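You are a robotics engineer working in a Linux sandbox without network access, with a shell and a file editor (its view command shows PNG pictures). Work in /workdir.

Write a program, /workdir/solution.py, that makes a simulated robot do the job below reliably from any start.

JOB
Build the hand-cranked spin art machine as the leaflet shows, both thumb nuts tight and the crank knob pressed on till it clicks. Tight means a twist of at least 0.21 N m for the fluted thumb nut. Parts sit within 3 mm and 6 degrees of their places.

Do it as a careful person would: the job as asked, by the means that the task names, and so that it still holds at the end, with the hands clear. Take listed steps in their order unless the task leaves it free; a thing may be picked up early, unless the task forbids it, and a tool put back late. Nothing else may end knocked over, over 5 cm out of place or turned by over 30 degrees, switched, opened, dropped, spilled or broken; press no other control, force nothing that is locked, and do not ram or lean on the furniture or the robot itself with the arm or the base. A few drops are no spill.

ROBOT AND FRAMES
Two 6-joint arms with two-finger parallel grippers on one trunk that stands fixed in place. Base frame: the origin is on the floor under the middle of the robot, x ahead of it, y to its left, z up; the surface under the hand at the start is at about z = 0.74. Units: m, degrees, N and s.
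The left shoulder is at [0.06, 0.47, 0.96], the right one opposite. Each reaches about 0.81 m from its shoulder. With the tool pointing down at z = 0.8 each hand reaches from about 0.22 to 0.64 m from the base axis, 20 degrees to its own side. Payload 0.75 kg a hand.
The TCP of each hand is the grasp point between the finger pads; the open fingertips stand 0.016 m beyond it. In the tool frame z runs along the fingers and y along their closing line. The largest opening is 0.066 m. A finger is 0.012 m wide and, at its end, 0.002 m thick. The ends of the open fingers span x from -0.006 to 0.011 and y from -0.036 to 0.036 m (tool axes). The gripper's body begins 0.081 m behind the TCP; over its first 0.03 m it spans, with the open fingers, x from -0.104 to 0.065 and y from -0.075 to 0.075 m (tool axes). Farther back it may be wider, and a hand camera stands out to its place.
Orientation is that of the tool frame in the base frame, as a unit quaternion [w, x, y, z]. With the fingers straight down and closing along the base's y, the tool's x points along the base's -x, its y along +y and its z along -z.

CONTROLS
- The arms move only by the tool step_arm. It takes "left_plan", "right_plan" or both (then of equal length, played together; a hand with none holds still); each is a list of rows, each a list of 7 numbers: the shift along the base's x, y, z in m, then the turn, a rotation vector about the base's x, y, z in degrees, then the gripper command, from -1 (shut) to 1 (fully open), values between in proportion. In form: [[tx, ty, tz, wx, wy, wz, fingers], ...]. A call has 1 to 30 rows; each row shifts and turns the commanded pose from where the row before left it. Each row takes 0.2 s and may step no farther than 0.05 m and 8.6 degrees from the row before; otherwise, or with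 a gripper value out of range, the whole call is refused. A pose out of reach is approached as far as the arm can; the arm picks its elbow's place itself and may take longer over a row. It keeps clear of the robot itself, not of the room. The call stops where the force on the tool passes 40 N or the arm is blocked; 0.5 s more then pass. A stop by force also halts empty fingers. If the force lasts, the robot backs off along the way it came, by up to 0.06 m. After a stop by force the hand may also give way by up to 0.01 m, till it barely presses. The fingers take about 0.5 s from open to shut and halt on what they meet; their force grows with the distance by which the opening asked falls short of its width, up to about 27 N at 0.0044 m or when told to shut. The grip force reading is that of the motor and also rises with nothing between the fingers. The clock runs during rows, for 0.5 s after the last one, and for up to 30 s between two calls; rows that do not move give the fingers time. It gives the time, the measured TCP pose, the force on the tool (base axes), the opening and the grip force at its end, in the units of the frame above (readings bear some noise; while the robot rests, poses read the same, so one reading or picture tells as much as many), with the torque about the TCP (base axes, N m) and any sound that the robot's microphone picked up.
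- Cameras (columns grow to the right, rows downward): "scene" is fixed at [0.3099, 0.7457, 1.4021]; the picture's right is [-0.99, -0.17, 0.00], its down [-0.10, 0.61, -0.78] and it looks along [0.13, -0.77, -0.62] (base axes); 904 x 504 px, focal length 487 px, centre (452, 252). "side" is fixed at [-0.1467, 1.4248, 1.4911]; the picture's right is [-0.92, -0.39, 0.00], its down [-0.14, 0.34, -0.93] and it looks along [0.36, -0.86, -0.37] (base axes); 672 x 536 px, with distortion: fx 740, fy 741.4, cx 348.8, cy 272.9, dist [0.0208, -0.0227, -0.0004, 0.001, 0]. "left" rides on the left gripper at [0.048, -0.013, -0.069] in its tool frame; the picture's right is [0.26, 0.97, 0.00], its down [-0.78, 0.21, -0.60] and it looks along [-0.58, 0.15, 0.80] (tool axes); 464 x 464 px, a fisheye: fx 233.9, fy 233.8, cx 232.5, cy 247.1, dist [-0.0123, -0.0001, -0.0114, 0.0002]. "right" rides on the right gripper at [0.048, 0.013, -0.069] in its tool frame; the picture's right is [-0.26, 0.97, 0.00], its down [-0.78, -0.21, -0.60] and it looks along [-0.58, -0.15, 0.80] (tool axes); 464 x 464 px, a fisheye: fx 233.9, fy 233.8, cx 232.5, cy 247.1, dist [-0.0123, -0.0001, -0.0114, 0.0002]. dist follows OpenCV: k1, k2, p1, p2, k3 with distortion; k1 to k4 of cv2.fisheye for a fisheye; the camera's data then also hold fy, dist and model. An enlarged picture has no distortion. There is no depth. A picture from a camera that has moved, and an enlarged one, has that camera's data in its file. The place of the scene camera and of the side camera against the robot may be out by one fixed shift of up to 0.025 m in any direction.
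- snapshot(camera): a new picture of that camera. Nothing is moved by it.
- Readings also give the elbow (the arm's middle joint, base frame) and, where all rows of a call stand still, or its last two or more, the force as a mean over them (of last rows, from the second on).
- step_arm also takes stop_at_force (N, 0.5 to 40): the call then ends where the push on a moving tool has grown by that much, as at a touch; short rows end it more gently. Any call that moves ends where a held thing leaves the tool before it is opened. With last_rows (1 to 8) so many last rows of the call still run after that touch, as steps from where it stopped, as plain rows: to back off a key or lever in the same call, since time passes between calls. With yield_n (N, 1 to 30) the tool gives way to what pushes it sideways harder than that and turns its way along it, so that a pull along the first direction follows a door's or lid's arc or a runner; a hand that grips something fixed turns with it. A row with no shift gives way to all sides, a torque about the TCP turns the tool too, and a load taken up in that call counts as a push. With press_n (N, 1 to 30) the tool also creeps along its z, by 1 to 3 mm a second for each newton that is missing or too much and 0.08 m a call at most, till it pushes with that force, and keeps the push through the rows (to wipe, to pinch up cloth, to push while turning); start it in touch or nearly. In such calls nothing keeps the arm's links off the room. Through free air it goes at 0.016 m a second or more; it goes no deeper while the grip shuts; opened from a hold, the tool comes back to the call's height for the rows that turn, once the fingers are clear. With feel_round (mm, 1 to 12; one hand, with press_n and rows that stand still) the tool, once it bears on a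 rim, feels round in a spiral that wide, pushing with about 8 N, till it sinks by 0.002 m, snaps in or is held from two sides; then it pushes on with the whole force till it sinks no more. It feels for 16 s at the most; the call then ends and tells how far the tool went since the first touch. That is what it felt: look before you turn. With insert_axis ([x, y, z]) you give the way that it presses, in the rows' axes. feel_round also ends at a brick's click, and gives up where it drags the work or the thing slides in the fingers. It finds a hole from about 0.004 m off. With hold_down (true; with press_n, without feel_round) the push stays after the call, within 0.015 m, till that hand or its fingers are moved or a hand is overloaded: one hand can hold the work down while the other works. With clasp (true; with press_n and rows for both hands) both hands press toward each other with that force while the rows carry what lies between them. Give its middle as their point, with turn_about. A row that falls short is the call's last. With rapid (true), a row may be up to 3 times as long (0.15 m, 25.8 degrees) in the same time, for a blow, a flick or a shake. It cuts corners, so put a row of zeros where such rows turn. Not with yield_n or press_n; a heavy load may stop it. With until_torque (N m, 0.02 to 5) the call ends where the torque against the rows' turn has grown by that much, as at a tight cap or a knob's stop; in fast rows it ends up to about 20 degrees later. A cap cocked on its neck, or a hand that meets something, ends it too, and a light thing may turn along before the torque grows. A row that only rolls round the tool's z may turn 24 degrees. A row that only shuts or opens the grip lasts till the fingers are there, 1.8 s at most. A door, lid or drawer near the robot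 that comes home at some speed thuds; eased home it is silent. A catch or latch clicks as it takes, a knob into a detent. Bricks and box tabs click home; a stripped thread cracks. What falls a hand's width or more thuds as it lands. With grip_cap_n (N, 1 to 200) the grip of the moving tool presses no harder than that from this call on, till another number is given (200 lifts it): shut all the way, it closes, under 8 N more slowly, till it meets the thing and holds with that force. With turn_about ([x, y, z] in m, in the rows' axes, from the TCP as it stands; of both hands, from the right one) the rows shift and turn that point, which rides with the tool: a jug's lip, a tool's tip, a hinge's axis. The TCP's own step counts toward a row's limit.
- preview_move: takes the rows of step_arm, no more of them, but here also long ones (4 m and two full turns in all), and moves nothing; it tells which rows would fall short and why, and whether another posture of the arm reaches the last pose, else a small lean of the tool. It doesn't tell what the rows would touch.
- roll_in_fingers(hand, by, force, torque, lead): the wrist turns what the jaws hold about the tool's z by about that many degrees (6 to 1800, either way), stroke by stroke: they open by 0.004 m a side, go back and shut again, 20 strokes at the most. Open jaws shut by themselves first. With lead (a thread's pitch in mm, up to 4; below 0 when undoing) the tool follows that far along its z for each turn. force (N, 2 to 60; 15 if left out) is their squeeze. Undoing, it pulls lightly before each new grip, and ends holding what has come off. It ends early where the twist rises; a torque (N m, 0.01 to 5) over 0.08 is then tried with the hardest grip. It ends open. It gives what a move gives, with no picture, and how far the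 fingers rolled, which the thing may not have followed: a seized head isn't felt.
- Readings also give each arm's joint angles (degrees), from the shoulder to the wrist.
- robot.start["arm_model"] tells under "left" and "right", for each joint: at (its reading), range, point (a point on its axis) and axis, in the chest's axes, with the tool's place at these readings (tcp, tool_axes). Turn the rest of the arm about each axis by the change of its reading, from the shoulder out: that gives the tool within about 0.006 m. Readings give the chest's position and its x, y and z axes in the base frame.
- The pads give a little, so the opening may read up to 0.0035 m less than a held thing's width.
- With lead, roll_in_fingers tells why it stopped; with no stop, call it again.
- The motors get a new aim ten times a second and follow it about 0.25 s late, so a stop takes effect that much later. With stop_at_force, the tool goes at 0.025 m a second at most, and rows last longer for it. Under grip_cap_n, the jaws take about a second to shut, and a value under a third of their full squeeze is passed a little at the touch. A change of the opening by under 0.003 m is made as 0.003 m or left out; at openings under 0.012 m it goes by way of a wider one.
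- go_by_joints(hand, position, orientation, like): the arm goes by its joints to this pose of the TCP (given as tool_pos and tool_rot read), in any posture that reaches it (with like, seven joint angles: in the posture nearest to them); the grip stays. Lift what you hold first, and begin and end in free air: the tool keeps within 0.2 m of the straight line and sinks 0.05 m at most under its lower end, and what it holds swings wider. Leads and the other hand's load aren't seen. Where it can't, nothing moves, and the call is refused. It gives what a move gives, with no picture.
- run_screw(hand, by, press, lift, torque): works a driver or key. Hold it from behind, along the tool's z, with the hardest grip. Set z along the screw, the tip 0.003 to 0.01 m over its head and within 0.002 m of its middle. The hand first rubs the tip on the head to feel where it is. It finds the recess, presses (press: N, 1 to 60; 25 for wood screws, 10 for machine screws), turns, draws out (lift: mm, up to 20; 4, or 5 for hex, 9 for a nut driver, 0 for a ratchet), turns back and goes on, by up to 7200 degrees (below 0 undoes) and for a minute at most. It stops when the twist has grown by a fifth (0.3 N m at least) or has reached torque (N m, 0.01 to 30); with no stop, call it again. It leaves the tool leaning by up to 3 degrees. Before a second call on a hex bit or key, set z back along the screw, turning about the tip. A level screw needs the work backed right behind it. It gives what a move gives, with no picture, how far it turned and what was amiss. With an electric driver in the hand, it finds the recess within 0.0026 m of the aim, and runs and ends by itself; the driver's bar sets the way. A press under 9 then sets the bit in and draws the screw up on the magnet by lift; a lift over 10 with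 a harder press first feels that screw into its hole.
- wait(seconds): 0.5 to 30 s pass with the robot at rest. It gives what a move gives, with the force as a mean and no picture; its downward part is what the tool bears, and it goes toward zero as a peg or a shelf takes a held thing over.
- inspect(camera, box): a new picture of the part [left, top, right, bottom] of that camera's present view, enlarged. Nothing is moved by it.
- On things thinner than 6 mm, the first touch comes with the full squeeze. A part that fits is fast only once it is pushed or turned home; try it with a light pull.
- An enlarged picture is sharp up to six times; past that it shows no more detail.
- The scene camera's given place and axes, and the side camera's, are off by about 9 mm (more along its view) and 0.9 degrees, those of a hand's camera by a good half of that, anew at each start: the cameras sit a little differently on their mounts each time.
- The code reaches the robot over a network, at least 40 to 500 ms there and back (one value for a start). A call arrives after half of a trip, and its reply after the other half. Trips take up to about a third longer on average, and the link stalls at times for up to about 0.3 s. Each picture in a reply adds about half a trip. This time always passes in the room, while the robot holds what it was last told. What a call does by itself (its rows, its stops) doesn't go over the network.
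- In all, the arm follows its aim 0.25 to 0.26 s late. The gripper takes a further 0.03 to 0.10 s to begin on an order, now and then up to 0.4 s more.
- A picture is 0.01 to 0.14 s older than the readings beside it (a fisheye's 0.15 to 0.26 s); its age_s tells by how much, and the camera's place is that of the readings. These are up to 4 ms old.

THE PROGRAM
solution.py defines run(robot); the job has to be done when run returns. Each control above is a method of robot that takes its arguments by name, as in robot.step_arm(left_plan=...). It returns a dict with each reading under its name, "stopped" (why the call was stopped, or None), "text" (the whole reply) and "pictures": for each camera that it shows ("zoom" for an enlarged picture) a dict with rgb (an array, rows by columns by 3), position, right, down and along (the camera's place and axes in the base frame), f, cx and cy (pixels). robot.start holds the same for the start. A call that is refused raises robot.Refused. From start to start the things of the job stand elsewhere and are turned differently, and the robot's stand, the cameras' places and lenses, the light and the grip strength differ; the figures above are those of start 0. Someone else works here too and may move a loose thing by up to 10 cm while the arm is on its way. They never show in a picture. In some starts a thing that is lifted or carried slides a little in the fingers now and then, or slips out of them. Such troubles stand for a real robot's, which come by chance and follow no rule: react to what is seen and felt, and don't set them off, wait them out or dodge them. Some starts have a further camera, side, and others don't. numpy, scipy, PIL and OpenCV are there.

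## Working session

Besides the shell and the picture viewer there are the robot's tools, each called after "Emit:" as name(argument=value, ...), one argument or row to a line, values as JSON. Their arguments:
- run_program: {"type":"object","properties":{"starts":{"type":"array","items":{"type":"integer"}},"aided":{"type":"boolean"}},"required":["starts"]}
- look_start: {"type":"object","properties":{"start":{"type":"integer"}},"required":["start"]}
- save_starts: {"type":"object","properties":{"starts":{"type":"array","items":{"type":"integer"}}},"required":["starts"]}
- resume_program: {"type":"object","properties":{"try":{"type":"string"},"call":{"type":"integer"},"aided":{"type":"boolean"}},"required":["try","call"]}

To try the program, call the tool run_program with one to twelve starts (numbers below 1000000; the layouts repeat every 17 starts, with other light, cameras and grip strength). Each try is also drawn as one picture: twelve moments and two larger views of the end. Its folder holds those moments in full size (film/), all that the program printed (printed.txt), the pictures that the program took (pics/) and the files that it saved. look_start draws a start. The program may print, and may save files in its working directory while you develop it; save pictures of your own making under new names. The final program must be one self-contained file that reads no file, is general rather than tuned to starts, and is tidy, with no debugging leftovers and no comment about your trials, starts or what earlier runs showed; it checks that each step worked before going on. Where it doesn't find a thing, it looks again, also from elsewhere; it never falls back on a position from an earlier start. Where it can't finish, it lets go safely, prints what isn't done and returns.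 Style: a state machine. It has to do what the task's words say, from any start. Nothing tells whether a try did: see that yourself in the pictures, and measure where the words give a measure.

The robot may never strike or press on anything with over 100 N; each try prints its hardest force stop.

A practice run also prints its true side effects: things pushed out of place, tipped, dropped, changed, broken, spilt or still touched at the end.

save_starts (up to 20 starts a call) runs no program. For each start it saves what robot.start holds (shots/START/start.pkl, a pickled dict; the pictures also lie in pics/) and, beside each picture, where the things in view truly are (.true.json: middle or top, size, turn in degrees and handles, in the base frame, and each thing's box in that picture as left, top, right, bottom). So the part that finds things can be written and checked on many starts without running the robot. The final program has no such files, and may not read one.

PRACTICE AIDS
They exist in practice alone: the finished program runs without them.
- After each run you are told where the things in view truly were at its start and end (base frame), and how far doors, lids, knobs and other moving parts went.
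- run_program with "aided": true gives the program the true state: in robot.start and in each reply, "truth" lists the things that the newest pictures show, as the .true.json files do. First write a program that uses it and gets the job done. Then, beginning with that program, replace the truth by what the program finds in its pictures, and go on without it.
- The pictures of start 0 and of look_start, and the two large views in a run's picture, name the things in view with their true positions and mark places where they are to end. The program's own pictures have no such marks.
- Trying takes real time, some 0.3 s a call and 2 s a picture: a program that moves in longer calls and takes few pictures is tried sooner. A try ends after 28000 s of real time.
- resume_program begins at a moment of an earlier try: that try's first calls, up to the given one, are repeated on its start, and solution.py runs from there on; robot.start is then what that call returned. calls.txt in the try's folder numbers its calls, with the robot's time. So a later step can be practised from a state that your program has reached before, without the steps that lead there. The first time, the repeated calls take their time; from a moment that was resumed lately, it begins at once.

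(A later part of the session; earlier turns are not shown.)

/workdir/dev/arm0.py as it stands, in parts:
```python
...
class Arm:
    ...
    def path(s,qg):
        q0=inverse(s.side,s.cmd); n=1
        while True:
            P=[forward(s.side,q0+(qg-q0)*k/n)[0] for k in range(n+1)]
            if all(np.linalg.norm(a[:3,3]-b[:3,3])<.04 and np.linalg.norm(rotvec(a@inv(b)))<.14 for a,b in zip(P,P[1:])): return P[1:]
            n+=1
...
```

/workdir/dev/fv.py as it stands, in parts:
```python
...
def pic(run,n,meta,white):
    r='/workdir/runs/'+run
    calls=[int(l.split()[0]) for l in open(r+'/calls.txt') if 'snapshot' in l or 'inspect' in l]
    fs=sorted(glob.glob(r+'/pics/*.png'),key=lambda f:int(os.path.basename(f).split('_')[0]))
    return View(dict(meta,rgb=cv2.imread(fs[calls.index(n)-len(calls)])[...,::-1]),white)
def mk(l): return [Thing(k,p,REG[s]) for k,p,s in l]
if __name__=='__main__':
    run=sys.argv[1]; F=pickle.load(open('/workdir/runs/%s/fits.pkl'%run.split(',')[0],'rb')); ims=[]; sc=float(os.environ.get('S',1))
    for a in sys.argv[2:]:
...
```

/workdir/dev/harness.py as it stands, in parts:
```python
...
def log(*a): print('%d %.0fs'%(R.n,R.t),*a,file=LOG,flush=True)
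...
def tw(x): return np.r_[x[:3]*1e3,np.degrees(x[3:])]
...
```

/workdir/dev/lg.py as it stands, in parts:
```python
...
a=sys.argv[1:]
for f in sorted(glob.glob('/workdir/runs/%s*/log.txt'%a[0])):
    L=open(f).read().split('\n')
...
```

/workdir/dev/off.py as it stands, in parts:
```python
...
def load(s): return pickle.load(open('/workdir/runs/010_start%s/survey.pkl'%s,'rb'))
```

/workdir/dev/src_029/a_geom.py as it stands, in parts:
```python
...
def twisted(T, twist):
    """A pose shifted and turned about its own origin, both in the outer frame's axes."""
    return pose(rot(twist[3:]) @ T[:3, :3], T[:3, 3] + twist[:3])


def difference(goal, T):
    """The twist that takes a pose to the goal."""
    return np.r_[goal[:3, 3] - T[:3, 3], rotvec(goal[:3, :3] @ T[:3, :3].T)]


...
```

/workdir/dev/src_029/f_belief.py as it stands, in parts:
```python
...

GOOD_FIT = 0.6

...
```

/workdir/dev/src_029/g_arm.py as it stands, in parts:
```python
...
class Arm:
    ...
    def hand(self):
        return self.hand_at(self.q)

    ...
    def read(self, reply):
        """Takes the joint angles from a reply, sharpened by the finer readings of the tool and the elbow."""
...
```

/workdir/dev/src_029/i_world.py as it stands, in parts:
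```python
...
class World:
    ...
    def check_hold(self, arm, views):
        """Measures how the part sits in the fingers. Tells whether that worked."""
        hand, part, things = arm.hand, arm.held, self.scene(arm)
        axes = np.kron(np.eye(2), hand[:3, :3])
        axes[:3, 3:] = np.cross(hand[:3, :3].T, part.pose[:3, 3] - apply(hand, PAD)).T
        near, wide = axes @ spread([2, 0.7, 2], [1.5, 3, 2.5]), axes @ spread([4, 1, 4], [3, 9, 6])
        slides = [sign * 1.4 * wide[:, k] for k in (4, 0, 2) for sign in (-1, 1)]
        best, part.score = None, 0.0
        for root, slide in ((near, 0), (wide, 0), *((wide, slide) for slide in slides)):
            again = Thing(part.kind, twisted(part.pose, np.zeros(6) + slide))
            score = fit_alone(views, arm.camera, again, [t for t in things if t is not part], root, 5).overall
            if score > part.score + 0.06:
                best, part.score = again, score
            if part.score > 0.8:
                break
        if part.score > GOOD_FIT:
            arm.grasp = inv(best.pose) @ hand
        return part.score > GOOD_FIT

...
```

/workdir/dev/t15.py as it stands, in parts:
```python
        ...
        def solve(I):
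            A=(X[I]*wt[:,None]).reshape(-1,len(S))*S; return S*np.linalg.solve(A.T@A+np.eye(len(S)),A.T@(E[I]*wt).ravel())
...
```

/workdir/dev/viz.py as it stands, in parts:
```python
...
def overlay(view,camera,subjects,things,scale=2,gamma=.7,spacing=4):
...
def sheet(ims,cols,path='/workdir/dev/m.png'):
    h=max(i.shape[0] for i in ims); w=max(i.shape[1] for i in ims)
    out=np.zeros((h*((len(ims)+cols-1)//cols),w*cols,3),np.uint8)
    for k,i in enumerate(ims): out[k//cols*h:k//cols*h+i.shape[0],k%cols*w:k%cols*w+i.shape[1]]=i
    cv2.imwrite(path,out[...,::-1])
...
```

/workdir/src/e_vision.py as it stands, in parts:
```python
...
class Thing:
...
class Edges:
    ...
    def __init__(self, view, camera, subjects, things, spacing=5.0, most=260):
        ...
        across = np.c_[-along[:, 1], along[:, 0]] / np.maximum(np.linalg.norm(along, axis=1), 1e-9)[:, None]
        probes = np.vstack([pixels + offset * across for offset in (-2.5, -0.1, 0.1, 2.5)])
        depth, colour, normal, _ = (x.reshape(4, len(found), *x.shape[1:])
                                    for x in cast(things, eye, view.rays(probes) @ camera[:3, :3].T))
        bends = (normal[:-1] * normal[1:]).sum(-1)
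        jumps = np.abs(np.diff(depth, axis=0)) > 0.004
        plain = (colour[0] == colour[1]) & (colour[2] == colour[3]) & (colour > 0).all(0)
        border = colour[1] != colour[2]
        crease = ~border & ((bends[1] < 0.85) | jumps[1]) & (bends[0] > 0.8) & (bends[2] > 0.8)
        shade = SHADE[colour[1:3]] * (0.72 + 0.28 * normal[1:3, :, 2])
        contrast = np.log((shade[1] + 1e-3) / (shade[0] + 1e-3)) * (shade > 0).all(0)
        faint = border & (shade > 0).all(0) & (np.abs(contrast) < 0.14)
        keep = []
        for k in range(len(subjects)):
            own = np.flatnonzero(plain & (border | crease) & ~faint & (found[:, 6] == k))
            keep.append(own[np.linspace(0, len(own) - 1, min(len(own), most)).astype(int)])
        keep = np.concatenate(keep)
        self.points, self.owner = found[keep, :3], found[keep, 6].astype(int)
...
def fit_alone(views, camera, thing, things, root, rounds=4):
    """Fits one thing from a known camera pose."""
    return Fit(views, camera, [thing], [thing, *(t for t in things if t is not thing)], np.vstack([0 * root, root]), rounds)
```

```bash
cd /workdir; for f in runs/02[5-9]*/log.txt; do grep -A3 -B1 "TIGHTEN" $f | awk -v f=$(basename $(dirname $f)) '/feed/{match($0,/\([^(]*\) \[/); printf "%s %s ", f, substr($0,RSTART,RLENGTH-2)} /roll/&&!d{d=1; printf "%s\n", substr($0,index($0,"open"))} /TIGHTEN/{d=0}'; done | tr -s ' ' | awk '{printf "%s;  ", $0} NR%2==0{print ""}' | cut -c1-200; sed -n '413,416p' runs/029_start48/texts.txt >/dev/null; grep -E "^41[3-6] " runs/029_start48/texts.txt | cut -c1-300; python3 dev/fv.py 029_start48 408:obs:1 412:obs:1 412:obs:0; cp dev/m.png dev/m1.png; python3 dev/fv.py 029_start46 826:hold:1 826:obs:0 844:obs:0; python3 -c "
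import cv2,numpy as np; cv2.imwrite('/workdir/dev/m.png',np.vstack([cv2.imread('/workdir/dev/m1.png'),cv2.imread('/workdir/dev/m.png')]))"
```

```text
025_start0 (0.2 -0.5|8.3) open 29.5 [ 0.8 -0. 7.8];  025_start10 (0.3 -0.1|8.2) open 27.6 [1.1 0.5 7.3];  
025_start10 (-0.5 0.4|8.1) open 27.6 [-0.2 -1.3 7. ];  025_start12 (0.2 -0.6|8.1) open 29.6 [ 0.5 -0.3 7.3];  
025_start12 (-0.8 0.4|8.1) open 28.9 [ 1. -0.2 7.3];  025_start2 (0.3 0.1|8.5) open 27.7 [1.3 0.9 7.3];  
open 29.6 [-1.6 0. -0.5];  025_start2 (-1.1 0.0|7.3) open 27.7 [ 0.1 -0.9 7. ];  
025_start3 (-0.4 0.1|8.2) open 27.9 [0.2 0.6 7.5];  025_start3 (0.2 0.1|9.3) open 28.8 [ 0.6 -0.3 9. ];  
025_start4 (-0.3 -0.2|8.9) open 28.1 [0.6 0.2 8.1];  025_start4 (-0.6 0.3|8.5) open 28.1 [ 1.9 -1.8 7.2];  
025_start6 (-0.3 -0.5|8.1) open 27.5 [0.1 0.1 7.5];  025_start6 (-0.7 0.3|8.6) open 28.5 [ 1.1 -0.2 7.6];  
025_start7 (0.7 0.0|9.4) open 27.8 [ 0.2 -1.6 8.1];  025_start7 (-0.6 0.7|8.4) open 28.9 [ 0.8 -0.3 8. ];  
025_start8 (-0.1 -0.5|8.6) open 27.6 [0.7 0.5 7.6];  025_start8 (-0.5 0.4|8.5) open 27.6 [ 1.4 -3.1 6.8];  
025_start9 (0.2 0.3|8.3) open 29.4 [ 1.1 -0.2 7.2];  026_start13 (0.1 0.1|8.1) open 27.7 [-0.4 -0.3 15.9];  
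026_start13 (0.3 -0.3|10.0) open 27.7 [-1.7 -1.4 18.3];  026_start14 (-0.6 0.0|8.0) open 28.1 [-2.6 0.1 16.9];  
026_start14 (-0.6 0.7|8.0) open 28.7 [-0.4 -0.4 16.4];  026_start15 (-0.2 -0.6|8.3) open 27.6 [-0.1 -0.6 15.4];  
026_start15 (0.0 0.1|8.7) open 27.7 [ 1.6 -0.5 16.7];  026_start16 (-0.1 -0.5|8.3) open 27.8 [ 0.5 -0.6 15.8];  
026_start16 (-0.2 0.1|8.6) open 27.8 [ 2.7 -1.4 16.3];  026_start17 (-0.4 -0.6|8.1) open 29.6 [-0.3 -1. 15.4];  
026_start17 (-0.8 0.1|8.6) open 27.8 [ 3.1 -1.5 14.7];  026_start18 (-0.3 -0.1|7.9) open 27.7 [-0.3 -1.9 15.3];  
026_start18 (-0.2 0.1|9.2) open 28.3 [-0.4 -1.9 16.8];  026_start22 (-0.0 -0.1|8.2) open 27.7 [-0.3 -1. 16.1];  
026_start22 (-0.6 0.0|8.2) open 29.1 [ 1.1 -1. 15.2];  026_start26 (-0.3 -0.3|8.2) open 29.5 [ 0.5 -0.5 15.1];  
026_start26 (0.3 -0.5|9.3) open 28.0 [ 1.1 0.1 16.7];  026_start28 (0.1 -0.5|8.3) open 27.7 [ 0.8 -0.5 15.3];  
026_start28 (0.8 -0.3|10.5) open 27.7 [-0.2 -0.5 17.8];  026_start37 (0.4 -0.2|9.8) open 27.6 [ 0.5 -1. 17. ];  
026_start37 (-0.6 0.1|8.5) open 27.6 [-2.1 -0.3 16.1];  029_start36 (0.1 0.0|7.9) open 29.1 [ 0.6 -1.4 16.5];  
029_start36 (-0.2 -0.5|7.3) open 27.6 [-0.1 -0.9 15. ];  029_start44 (0.4 -0.1|9.0) open 27.8 [ 1.9 -3.8 16.1];  
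029_start44 (-0.2 0.1|8.5) open 28.2 [ 0.1 -0.8 15.3];  029_start45 (-0.3 -0.2|8.6) open 27.7 [ 0.9 -0.1 16.1];  
029_start45 (-0.9 0.6|7.8) open 27.7 [ 1.4 0.3 14.1];  029_start46 (-1.0 -0.9|8.5) open 27.9 [ 0.1 3.4 16.4];  
029_start46 (0.8 -0.5|9.6) open 27.9 [-1.5 -2.8 17.5];  029_start46 (-0.0 0.1|9.0) open 27.9 [ 1. -0.4 17.2];  
029_start47 (-0.7 -0.5|8.4) open 29.1 [ 0.7 0.6 15.8];  029_start47 (-0.3 -0.3|8.8) open 27.9 [-3.2 -2.9 16.5];  
029_start48 (0.3 0.0|8.5) open 27.6 [ 0.5 -0.3 15.1];  029_start48 (-0.4 0.6|8.0) open 27.8 [-0.8 -0.2 15.7];  
029_start50 (-0.5 -0.2|8.1) open 28.3 [ 1.4 1.3 16.4];  029_start50 (0.1 -0.1|8.6) open 28.1 [ 0.7 -1.1 16.1];  
413 step_arm {} right joints allow a turn about the tool's z of: [170.0, -170.0] []
414 step_arm {} right joints allow a turn about the tool's z of: [170.0, -170.0] []
415 step_arm {} right joints allow a turn about the tool's z of: [170.0, -170.0] []
416 step_arm {} right joints allow a turn about the tool's z of: [170.0, -170.0] []
```

View /workdir/dev/m.png

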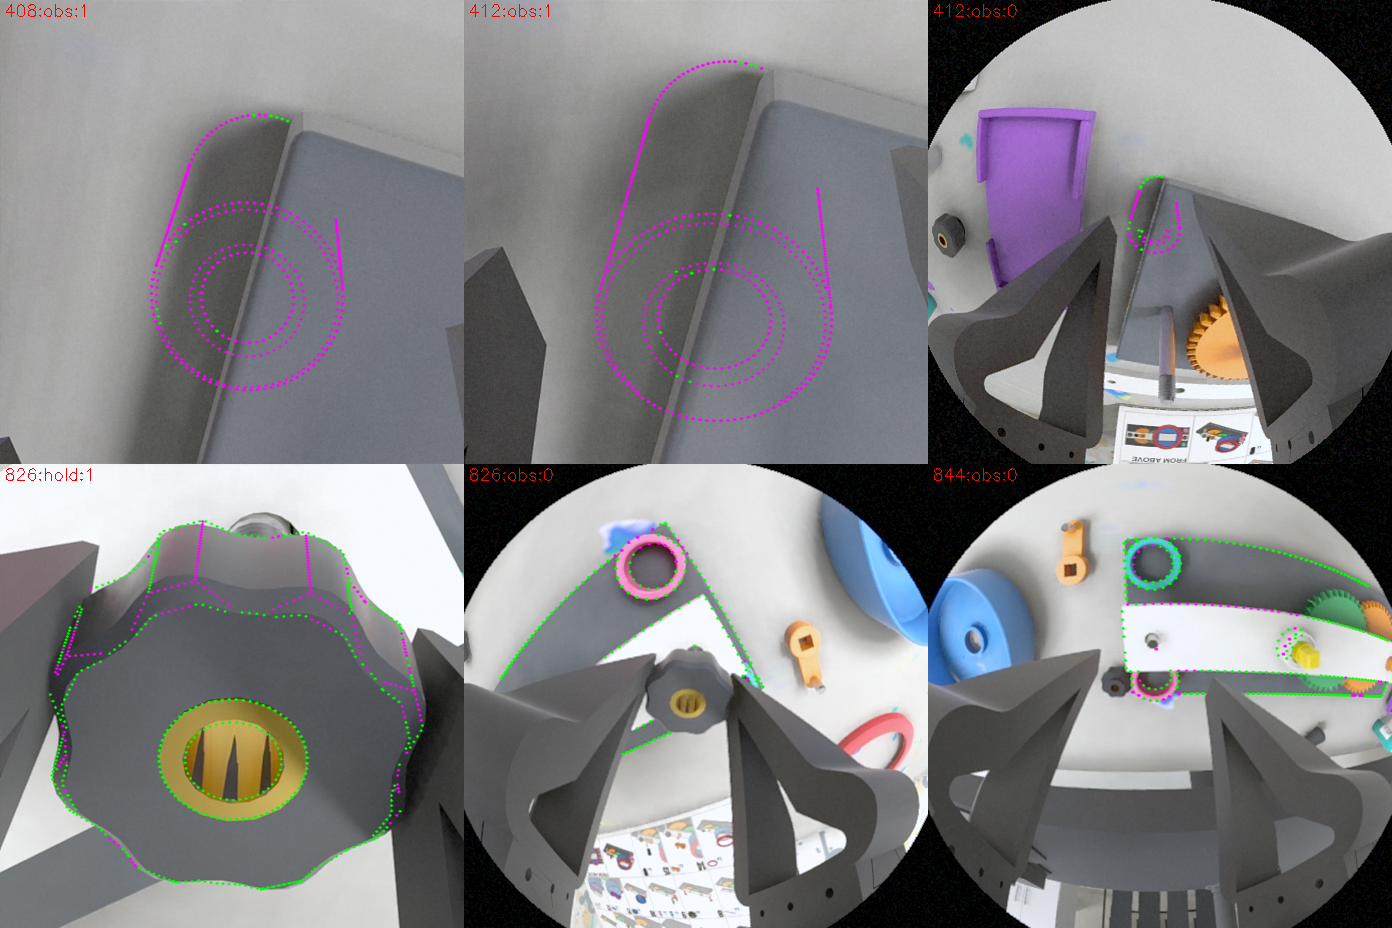

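```bash
cd /workdir; for a in "47 1012 1017" "48 1067 1072" "48 1200 1400" "44 679 684" "50 1178 1184" "42 227 235" "45 1257 1280"; do set -- $a; W=190 python3 dev/lg.py 029_start$1 $2 $3 "found|plan|SETB|DROP" | head -7 | sed "s/^/$1: /"; done
```

```text
47: 1017 found [('cradle', 98, (345, 44, 752), 0)] missing [] truth [([339, 46, 754], 105.0, 6)]
47: 1017 SETBACK the cradle can't be taken
48: 1072 found [('canvas', 98, (539, -202, 755), 8, 'P')] missing [] truth [([536, -207, 748], 79.0, 180)]
48: 1072 SETBACK the canvas can't be taken
48: 1217 plan 1.5 right crank arm [297.2 100.6] lean 14 seat cpu 0.3
48: 1222 plan 1.1 right crank arm [297.2 100.1] lean 14 seat cpu 0.3
48: 1237 DROP crank arm 12 [359.3 22.3 895.3]
48: 1237 SETBACK injected
48: 1245 found [('canvas', 100, (526, -200, 779), 43, 'P'), ('crank arm', 91, (357, 107, 752), 90, 'P')] missing [] truth []
48: 1245 plan 17.3 left crank arm [361.6 127.7] lean 33 spot [322.3 238.3] tilt 40 cpu 4.3
48: 1249 plan 14.6 left crank arm [361.7 127.5] lean 37 spot [322.3 238.3] tilt 40 cpu 2.6
44: 684 found [('knob', 79, (281, -209, 752), 87), ('nut', 68, (339, -233, 756), 89, 'P')] missing [] truth []
44: 684 SETBACK the nut can't be taken
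50: 1184 found [('crank arm', 88, (388, -104, 737), 171, 'P')] missing [] truth []
50: 1184 SETBACK the crank arm can't be taken
42: 232 found [] missing ['crank gear'] truth [([459, -217, 784], -84.0, 0)]
42: 235 found [('crank gear', 64, (462, -215, 746), 173, 'P')] missing [] truth [([459, -217, 784], -84.0, 0)]
42: 235 SETBACK the crank gear can't be taken
45: 1262 found [] missing ['knob'] truth []
45: 1265 found [] missing ['knob'] truth []
45: 1269 found [] missing ['knob'] truth []
45: 1274 found [('knob', 98, (189, 23, 752), 87)] missing [] truth []
45: 1274 plan 12.3 right knob [174.2 32.2] lean 50 spot [306.9 -277. ] tilt 0 cpu 3.7
45: 1276 SETBACK the arm does not get there
45: 1278 plan 12.2 right knob [174.2 32.2] lean 50 spot [306.9 -277. ] tilt 0 cpu 3.0
```

```bash
cd /workdir; cat > dev/mf.py <<'E'
"""mf.py start:n[:tag[:view]] ... (RUN env = run number) -> dev/m.png"""
from fv import *
ims=[]
for a in sys.argv[1:]:
    s,n,tag,vi=(a.split(':')+['',''])[:4]; run='%s_start%s'%(os.environ.get('RUN','029'),s); F=pickle.load(open('/workdir/runs/%s/fits.pkl'%run,'rb'))
    f=min([f for f in F if f['tag'].startswith(tag)][::-1],key=lambda f:abs(f['n']-int(n))); subs=mk(f['sub']); th=subs+mk(f['things'])
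    if not tag or tag=='disc': subs=[t for t in th if t.kind in KIT]
    V=pic(run,*f['views'][min(int(vi or 0),len(f['views'])-1)]); im=overlay(V,f['camera'],subs,th,scale=float(os.environ.get('S',1))*464/V.rgb.shape[0],gamma=.6,spacing=7); ims.append(cv2.putText(im,a,(4,16),0,.55,(255,0,0),1))
sheet(ims,int(os.environ.get('C',3)))
E
cd dev; python3 mf.py 47:1017:disc 48:1072:disc 48:1245:disc 44:684:disc 50:1184:disc 42:235:disc
```

```text
(no output)
```

View /workdir/dev/m.png

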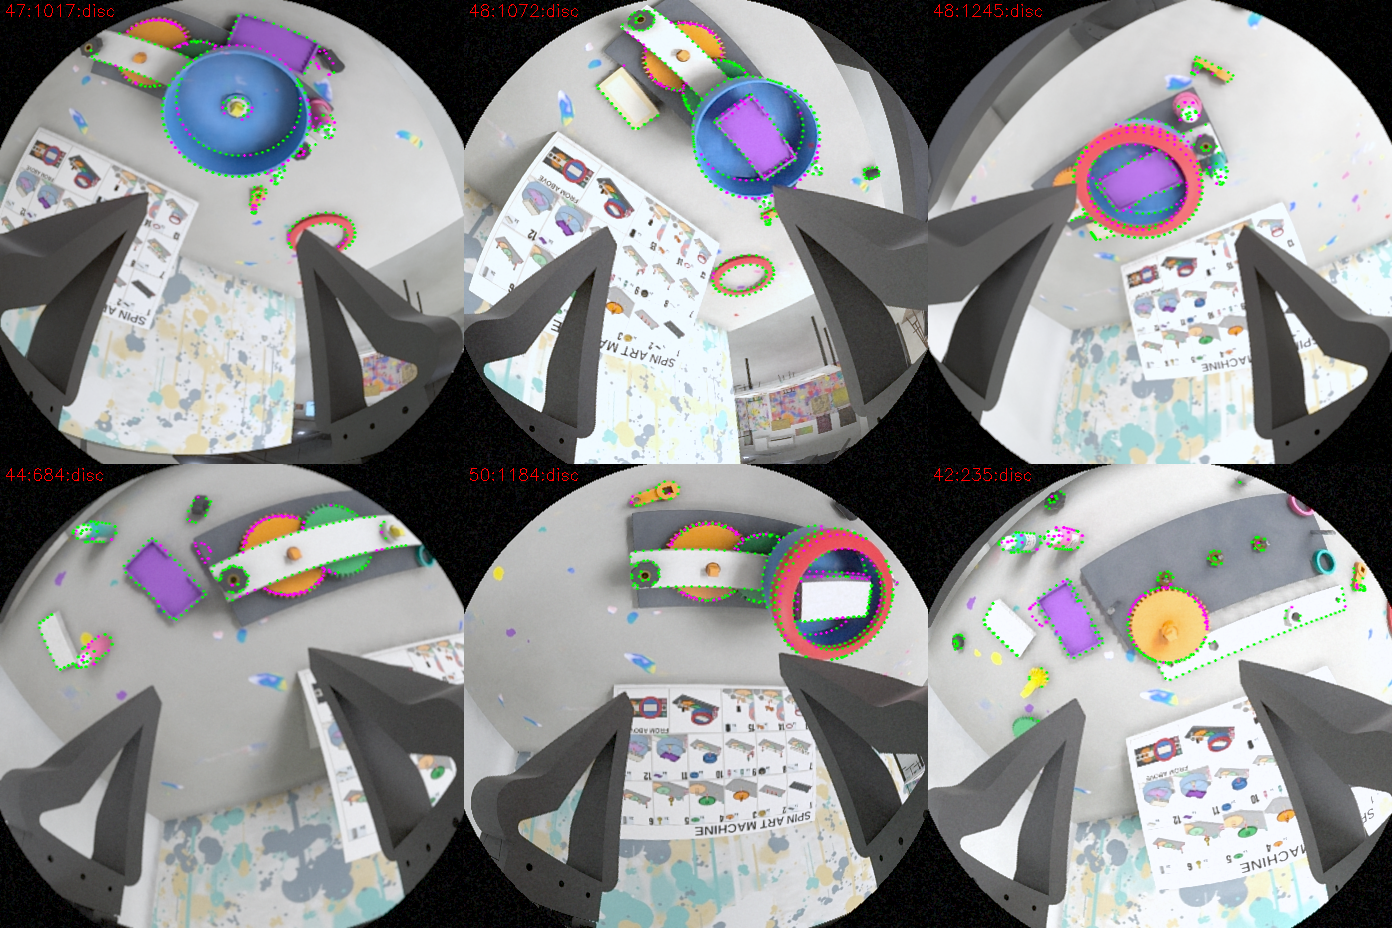

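```bash
cd /workdir; for f in runs/02[5-9]*/log.txt; do awk -v f=$(basename $(dirname $f)) '/^[0-9]+ [0-9]+s [A-Z_]+ [0-9]+ /{if($3!="RECOVER")st=$3" "$5" "$6} /left the tool|has slipped/&&/SETBACK|!/{if(!/SETBACK stopped/)print f, $1, st, substr($0,index($0,"row"),8), substr($0,index($0,"[([")+2,26)} /hold True/{s=$0; sub(/.*tool\) *\[/,"",s); sub(/\].*/,"",s); n=split(s,a," "); m=0; for(i=1;i<=3;i++) if(a[i]>3||a[i]<-3)m=1; for(i=4;i<=6;i++) if(a[i]>6||a[i]<-6)m=1; if(m) print "   ",f,$1,st,"slid",$5,s}' $f; done | tr -s ' ' | head -70
```

```text
 025_start10 711 TAKE teal bottle slid 98 0.1 0. -3.2 0. 0. 0.9
025_start2 508 TIGHTEN nut row 5 (r [0.3991, -0.2111, 0.8365],
 025_start3 965 INSERT cradle slid 82 -2.1 -0.2 -1.7 0.4 -10. 0.1
025_start4 742 TAKE pink bottle 742 1065 42 1065s SETBACK the pink 
 025_start4 811 TAKE bowl slid 88 -3.3 0.4 -0.9 -1. -1. 0.6
 025_start4 876 INSERT cradle slid 85 2.4 0.1 5.7 -0.3 1.1 -0.1
 025_start6 773 TAKE pink bottle slid 79 4.8 0.2 4.9 -0.1 1.8 -0.1
 025_start7 637 TAKE teal bottle slid 80 3.1 1.4 2.9 -1.3 1. 0.2
 025_start8 621 TAKE nut slid 93 0.5 0.1 -3.6 0.3 1.5 0.3
 026_start13 301 INSERT double gear slid 79 0.9 0. 5. -0.1 0.2 -0.1
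 026_start15 959 SET_DOWN cradle slid 92 0.1 0. 4.2 -0.2 -0.1 0.1
 026_start16 911 INSERT pink bottle slid 83 3.1 -1.2 0.8 1.2 3.1 -0.2
 026_start16 929 INSERT pink bottle slid 82 -3.1 1.4 -0.8 -1.3 -3.1 -0.1
 026_start16 990 INSERT bowl slid 84 1.1 -0.3 -0.1 1.2 6.9 -0.3
 026_start17 942 INSERT bowl slid 76 1.6 -0. 1.5 0.1 -6.5 0.3
026_start17 978 CARRY cradle row 6 (r [0.5087, -0.2706, 0.8733],
 026_start18 1051 SET_DOWN canvas slid 96 -0.3 -0. 4.6 -0.7 -0.2 -0.4
 026_start18 1226 TAKE knob slid 96 -0.7 -0. -3.5 0. 0.9 0.5
 026_start22 1033 TAKE canvas slid 92 -2.6 0.1 -3.7 0.8 -0.1 -0.4
 026_start26 911 TAKE canvas slid 94 -0.5 -1.4 1.6 7.7 -0.2 -0.5
 026_start26 947 TAKE ring slid 90 1.5 0.2 -3.5 0.8 -0.3 0.9
 026_start28 489 INSERT pillar slid 77 1.1 -0.1 7.8 0.3 1.3 -0. 
 026_start28 1078 INSERT canvas slid 99 -1.9 -0.1 5.5 0.2 0.1 0.3
 029_start36 174 TAKE bush slid 66 -1.1 0.9 5.9 0.1 13.4 -1. 
 029_start36 178 INSERT bush slid 89 1.3 -1. -6.6 0.1 -13.4 0.9
 029_start41 238 TAKE bush slid 80 1.1 0.8 0.3 -4.3 -2.1 -6.7
029_start42 660 CARRY bridge row 7 (r [0.4103, -0.0493, 0.879], 
 029_start43 226 TAKE bush slid 63 -3.9 1.2 10.1 0.2 7.6 -1.2
 029_start43 230 INSERT bush slid 87 2.8 -1.3 -9.7 1. -8. 2.9
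 029_start45 756 TAKE teal bottle slid 63 -7.3 -1.5 -0. 1.4 -5.1 0.4
 029_start45 785 TAKE teal bottle slid 82 -3.1 0.2 0.5 0. 0.1 -0.1
 029_start46 715 INSERT nut slid 76 -3.3 0. 0.9 -0.2 1.7 2.8
 029_start46 942 TAKE nut slid 80 0.6 -0.2 3.3 0.1 -0.8 0.1
 029_start46 1331 TAKE ring slid 88 3.3 0.2 1.3 0.1 0.1 1.8
 029_start48 171 INSERT bush slid 83 0.2 -0.4 1. -0. 6.9 1. 
 029_start48 380 INSERT spindle gear slid 94 0.1 0. -0.1 -2.5 0.6 -6.6
029_start48 552 CARRY bridge row 6 (r [0.5103, -0.1112, 0.8687],
029_start48 575 CARRY bridge row 5 (r [0.5422, -0.0818, 0.8702],
029_start48 1182 CARRY crank arm row 6 (l [0.291, 0.0799, 0.8008], [
029_start48 1236 CARRY crank arm row 7 (r [0.3699, 0.0298, 0.9013], 
 029_start49 95 TAKE bush slid 87 0.3 -0.8 0.5 -1.3 19.4 2. 
 029_start49 212 INSERT bush slid 77 -3.7 -0.6 3.8 0.7 -15.1 0.2
 029_start49 236 INSERT bush slid 80 -0.5 0.5 -1.3 -1.4 -12.2 -2.4
 029_start49 243 INSERT bush slid 80 2.1 -0. -3.3 1. 2.6 1.6
```

```bash
cd /workdir; python3 - <<'E'
p='/workdir/src/i_world.py'; t=open(p).read()
t=t.replace('''        best, part.score = None, 0.0
        for root, slide in ((near, 0), (wide, 0), *((wide, slide) for slide in slides)):
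            again = Thing(part.kind, twisted(part.pose, np.zeros(6) + slide))
            score = fit_alone(views, arm.camera, again, [t for t in things if t is not part], root, 5).overall
            if score > part.score + 0.06:
                best, part.score = again, score
            if part.score > 0.8:
                break
''','''        best, part.score, lead = None, 0.0, 0.0
        for root, slide in ((near, 0), (wide, 0), *((wide, slide) for slide in slides)):
            again = Thing(part.kind, twisted(part.pose, np.zeros(6) + slide))
            score = fit_alone(views, arm.camera, again, [t for t in things if t is not part], root, 5).overall
            merit = score - 0.015 * np.sum(np.linalg.solve(wide, difference(again.pose, part.pose)) ** 2)
            if merit > lead + 0.04:
                best, part.score, lead = again, score, merit
            if lead > 0.78:
                break
''')
open(p,'w').write(t)
E
cat > dev/rh.py <<'E'
"""rh.py RUNGLOB [kind|n ...] : redo hold checks from the pose before; prints those that differ"""
from fv import *
import harness,types
harness.log=lambda *a:None; harness.snap=lambda *a:None
ims=[]; S=collections.defaultdict(list)
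for r in sorted(glob.glob('/workdir/runs/%s*'%sys.argv[1])):
  run=os.path.basename(r); F=pickle.load(open(r+'/fits.pkl','rb'))
  L={int(m[1]):(int(m[2]),np.array(m[3].split(),float)) for m in re.finditer(r'(\d+) \d+s +hold \w+ (\d+) moved\(tool\) \[([^\]]*)\]',open(r+'/log.txt').read())}
  for f in F:
    if f['tag']=='hold' and (len(sys.argv)<3 or f['sub'][0][0] in sys.argv[2:] or str(f['n']) in sys.argv[2:]):
        t=mk(f['sub'])[0]; th=mk(f['things']); hand=[x for x in th if x.kind=='palm'][0].pose; s0,m0=L[f['n']]
        t.pose=hand@twisted(inv(hand)@t.pose,-np.r_[m0[:3]/1e3,np.radians(m0[3:])])
        arm=types.SimpleNamespace(hand=hand,held=t,camera=f['camera'],grasp=inv(t.pose)@hand,opening=0); b=arm.grasp
        W=World.__new__(World); W.scene=lambda a:th+[t]; V=[pic(run,*v) for v in f['views']]; t0=time.time()
        ok=W.check_hold(arm,V); t.pose=hand@inv(arm.grasp); m=tw(difference(inv(arm.grasp),inv(b))); S[t.kind].append((s0,t.score*100))
        if np.abs(m-m0)[:3].max()>1.5 or np.abs(m-m0)[3:].max()>3.5 or t.score<.65:
            print(run[9:],f['n'],t.kind,'old',s0,m0,'new %.0f'%(t.score*100),m,flush=True)
            ims.append(cv2.putText(overlay(V[-1],f['camera'],[t],th+[t],scale=.6,gamma=.6,spacing=6),run[9:]+' %d'%f['n'],(4,16),0,.55,(255,0,0),1))
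print({k:np.round(np.r_[np.median(v,0),np.min(v,0)]).astype(int).tolist() for k,v in S.items()})
if ims: sheet(ims[:20],5)
E
cd dev; time python3 rh.py 029 | tr -s ' '
```

```text
36 174 bush old 66 [-1.1 0.9 5.9 0.1 13.4 -1. ] new 89 [ 0.35 -0.08 -0.93 0.17 0.13 -0.12]
36 820 teal bottle old 62 [-0.9 -0.8 0.2 0.5 0. 0.1] new 61 [-0.92 -0.8 0.24 0.5 0.04 0.12]
36 824 teal bottle old 63 [ 0.5 -0.1 -0.3 0. 0.2 0. ] new 62 [ 0.53 -0.1 -0.35 0.02 0.18 0.03]
41 238 bush old 80 [ 1.1 0.8 0.3 -4.3 -2.1 -6.7] new 77 [ 1.46 -0.03 0.19 -0.33 0.25 -0.32]
42 625 bridge old 58 [0. 0. 0. 0. 0. 0.] new 57 [0. 0. 0. 0. 0. 0.]
43 226 bush old 63 [-3.9 1.2 10.1 0.2 7.6 -1.2] new 90 [-1.03 -0.11 0.35 0.22 -0.22 -0.22]
44 1018 pink bottle old 65 [ 0.3 0.6 0.4 -0.4 -0.2 0.4] new 62 [ 0.3 0.62 0.3 -0.4 -0.21 0.41]
45 756 teal bottle old 63 [-7.3 -1.5 -0. 1.4 -5.1 0.4] new 65 [-5.32 -0.07 0.18 0.3 -3.48 0.3 ]
45 789 teal bottle old 72 [ 1.1 -0.1 1.3 0. 0.1 0. ] new 71 [-1.35 0.28 2.46 0.01 1.19 -0.28]
45 815 teal bottle old 79 [-0.2 -1.4 0.2 0.5 -0. 1.3] new 78 [ 1.02 0.16 1.13 -0.03 1.36 -0.09]
46 407 pillar old 69 [ 0. -0. 0. 0. 0. -0.1] new 64 [-0.02 0. 0.06 0.02 0.03 -0.03]
46 1051 teal bottle old 66 [-0.6 0.5 0. -0.6 0.1 0. ] new 64 [-0.71 0.44 -0.21 -0.5 -0.11 -0.01]
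46 1055 teal bottle old 63 [-0. 0. 0.1 -0. 0. 0. ] new 60 [ 0.01 0.02 0.1 -0.01 0.01 -0. ]
46 1085 teal bottle old 76 [-0.2 0. -0.2 -0. -0.2 0. ] new 81 [ 2.21 -0.25 0.71 0.36 2.44 -0.15]
48 171 bush old 83 [ 0.2 -0.4 1. -0. 6.9 1. ] new 79 [ 0.35 0.43 -0.01 -1.64 1.92 -2.01]
49 95 bush old 87 [ 0.3 -0.8 0.5 -1.3 19.4 2. ] new 80 [ 1.36 -0.03 -1.74 0.03 -0.01 0. ]
49 126 bush old 83 [-0.1 0. 0.1 -0.2 0.3 0.2] new 80 [ 0.89 0.68 -2.05 2.36 -19.14 0.77]
49 180 bush old 87 [-0.2 0. 0.4 -0.7 0. 0.6] new 79 [ 1.23 0.76 -2.02 0.39 -14.48 0.53]
49 212 bush old 77 [ -3.7 -0.6 3.8 0.7 -15.1 0.2] new 77 [ 0.07 -0. -0.1 0.01 -0.1 0. ]
49 236 bush old 80 [ -0.5 0.5 -1.3 -1.4 -12.2 -2.4] new 80 [ 3.61 0.58 -3.71 -0.63 13.83 -0.98]
{'bush': [83, 88, 63, 66], 'crank gear': [86, 85, 80, 79], 'double gear': [79, 78, 71, 71], 'spindle gear': [86, 85, 70, 71], 'pillar': [92, 90, 69, 64], 'bridge': [86, 86, 58, 57], 'nut': [89, 81, 75, 69], 'knob': [96, 94, 73, 68], 'teal bottle': [75, 73, 62, 60], 'pink bottle': [80, 77, 65, 62], 'bowl': [84, 82, 79, 77], 'cradle': [92, 91, 76, 74], 'canvas': [90, 90, 72, 72], 'ring': [86, 85, 70, 69], 'crank arm': [83, 82, 75, 74]}
real	4m16.024s
user	4m5.927s
sys	0m4.806s
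```

View /workdir/dev/m.png

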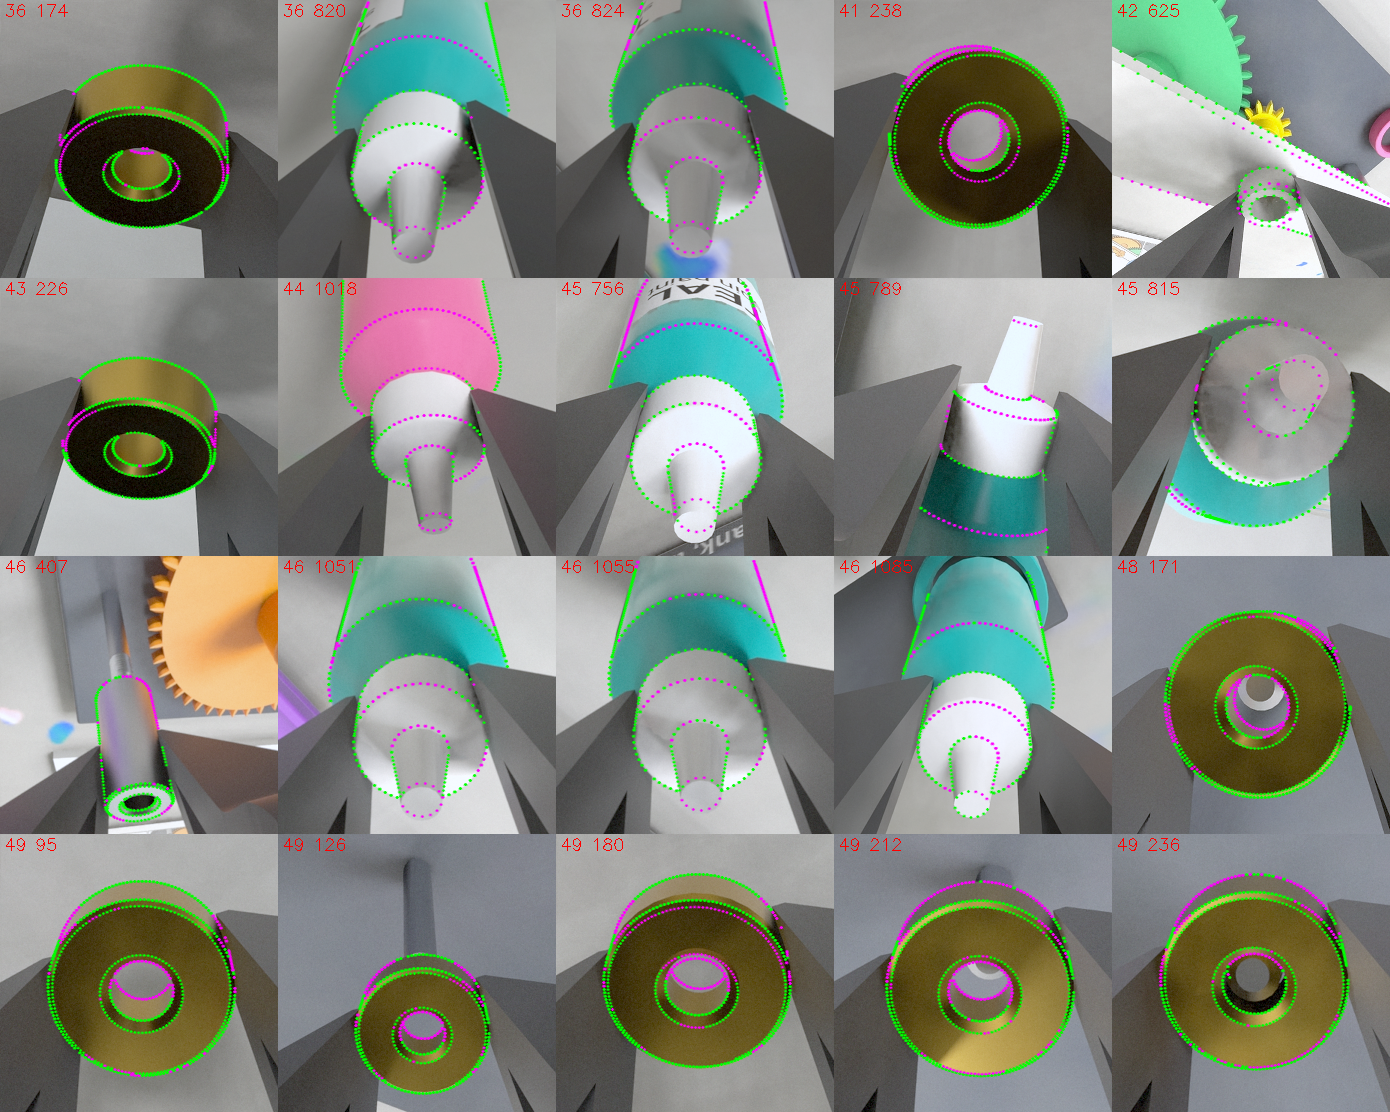

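```bash
cd /workdir; python3 - <<'E'
p='/workdir/src/e_vision.py'; t=open(p).read()
t=t.replace('''        crease = ~border & ((bends[1] < 0.85) | jumps[1]) & (bends[0] > 0.8) & (bends[2] > 0.8)
''','''        angular = np.array(["bottle" not in thing.kind for thing in subjects])[found[:, 6].astype(int)]
        crease = ~border & ((bends[1] < 0.85) & angular | jumps[1]) & (bends[0] > 0.8) & (bends[2] > 0.8)
''')
open(p,'w').write(t)
p='/workdir/src/f_belief.py'; t=open(p).read()
t=t.replace('GOOD_FIT = 0.6','GOOD_FIT = 0.58'); open(p,'w').write(t)
E
cd dev; python3 rh.py 029 "teal bottle" "pink bottle" | tr -s ' '; cd ..; for a in "46 0 640" "43 0 660" "41 480 700"; do set -- $a; W=250 python3 dev/lg.py 029_start$1 $2 $3 "found.*pillar|plan.*pillar|SETB.*pillar|DROP pil|doubted pil" | sed -E "s/^/$1: /; s/\('(bush|nut|crank gear|double gear|spindle gear|bridge|teal bottle|pink bottle|bowl|cradle|canvas|ring|crank arm)', [^)]*\), [0-9]+\),? ?//g; s/missing \[.{40,}\] truth/ truth/; s/missing \[.{40,}//" | uniq -f2 | head -24; done
```

```text
36 820 teal bottle old 62 [-0.9 -0.8 0.2 0.5 0. 0.1] new 61 [-0.87 -0.78 0.29 0.44 0.24 0.12]
45 756 teal bottle old 63 [-7.3 -1.5 -0. 1.4 -5.1 0.4] new 72 [-5.34 -0.57 0.07 0.67 -3.56 0.3 ]
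45 789 teal bottle old 72 [ 1.1 -0.1 1.3 0. 0.1 0. ] new 81 [-1.88 0.33 2.56 -0.01 0.51 -0.08]
46 1055 teal bottle old 63 [-0. 0. 0.1 -0. 0. 0. ] new 63 [ 0.04 0.03 0.2 -0.03 0.11 0. ]
47 824 teal bottle old 68 [-1.3 -0.8 0.1 0.6 0.2 0.1] new 64 [-1.35 -0.82 0.25 0.58 0.38 0.15]
{'teal bottle': [75, 77, 62, 61], 'pink bottle': [80, 83, 65, 70]}
46: 40 found [('knob', 99, (241, -63, 752), 87), ('nut', 84, (264, -175
46: 46 found [] 
46: 53 found [('pillar', 69, (291, -352, 761), 0)] 
46: 59 found [] 
46: 63 found [('pillar', 79, (582, -57, 760), 0)] missing ['teal bottle', 'bowl', 'ring']
46: 382 plan 1.9 right pillar [290.6 -350.9] lean 4 seat cpu 0.6
46: 387 found [] missing ['pillar']
46: 387 plan 3.1 right pillar [581.3 -58.9] lean 24 seat cpu 0.2
46: 391 plan 2.6 right pillar [581.1 -59. ] lean 24 seat cpu 0.3
46: 439 found [] missing ['pillar']
46: 463 found [('knob', 71, (166, -41, 752), 87)] missing ['pillar']
46: 467 found [] missing ['pillar']
46: 484 found [('pillar', 95, (329, -198, 764), 41, 'P'), ('knob', 67, (269, -186, 752), 87)] 
46: 484 plan 4.8 right pillar [336.5 -186.6] lean 14 seat cpu 8.4
46: 496 found [] 
46: 519 found [('pillar', 76, (196, -121, 760), 0)] 
46: 519 plan 5.3 right pillar [195.6 -120.9] lean 20 spot [279.7 -31.7] tilt 0 cpu 1.4
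46: 523 plan 5.1 right pillar [195.4 -121.4] lean 20 spot [279.7 -31.8] tilt 0 cpu 1.4
46: 550 plan 1.9 left pillar [280.1 -32.9] lean 0 seat cpu 0.3
46: 555 plan 1.5 left pillar [280.4 -33.1] lean 0 seat cpu 0.3
43: 42 found [] 
43: 63 found [('knob', 90, (258, 101, 752), 87), ('pillar', 89, (268, -168, 761), 0), ('pillar', 96, (269, 53, 760), 0), ('crank arm', 70, (369, 225, 75
43: 403 plan 1.9 right pillar [268.7 52.9] lean 4 seat cpu 0.7
43: 407 plan 1.6 right pillar [268.7 52.7] lean 4 seat cpu 0.5
43: 420 DROP pillar 6 [389.6 -132.8 857. ]
43: 422 plan 2.0 right pillar [268. -168.] lean 8 seat cpu 0.3
43: 427 plan 1.7 right pillar [267.9 -167.9] lean 8 seat cpu 0.3
43: 482 found [] 
43: 493 found [('pillar', 81, (242, -309, 765), 26, 'P')] 
43: 493 plan 2.6 right pillar [237. -315.7] lean 10 seat cpu 0.5
43: 496 doubted pillar [237. -315.6]
43: 502 found [] 
43: 595 found [('knob', 73, (227, -26, 752), 87)] 
43: 605 found [('pillar', 65, (361, -60, 802), 0)] 
43: 605 plan 2.6 right pillar [360.7 -60.1] lean 24 seat cpu 0.3
43: 612 found [] 
43: 618 found [('pillar', 80, (362, -60, 803), 0), ('knob', 74, (166, -52, 752), 87)] 
43: 618 plan 2.7 right pillar [361.6 -59.6] lean 24 seat cpu 0.3
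43: 622 plan 2.3 right pillar [361. -59.7] lean 24 seat cpu 0.3
43: 635 DROP pillar 1 [367. -47.4 875. ]
43: 646 found [('pillar', 73, (357, -61, 803), 0)] 
43: 646 plan 2.7 left pillar [357.1 -60.8] lean 14 seat cpu 0.3
43: 659 found [] 
41: 487 DROP pillar 12 [361.8 -32.8 863. ]
41: 501 found [] 
41: 541 found [('pillar', 82, (272, -146, 760), 0)] 
41: 541 plan 3.2 right pillar [271.6 -146. ] lean 8 seat cpu 0.2
41: 545 plan 2.9 right pillar [271.3 -146. ] lean 8 seat cpu 0.3
41: 604 found [] 
41: 682 found [('pillar', 53, (259, 30, 761), 0)] 
41: 682 plan 2.0 left pillar [258.6 30.2] lean 8 seat cpu 0.3
41: 693 found [] 
```

```bash
cd /workdir/dev; python3 mf.py 46:40:disc 46:439:disc 46:463:disc 41:501:disc 43:482:disc 43:605:disc
```

```text
(no output)
```

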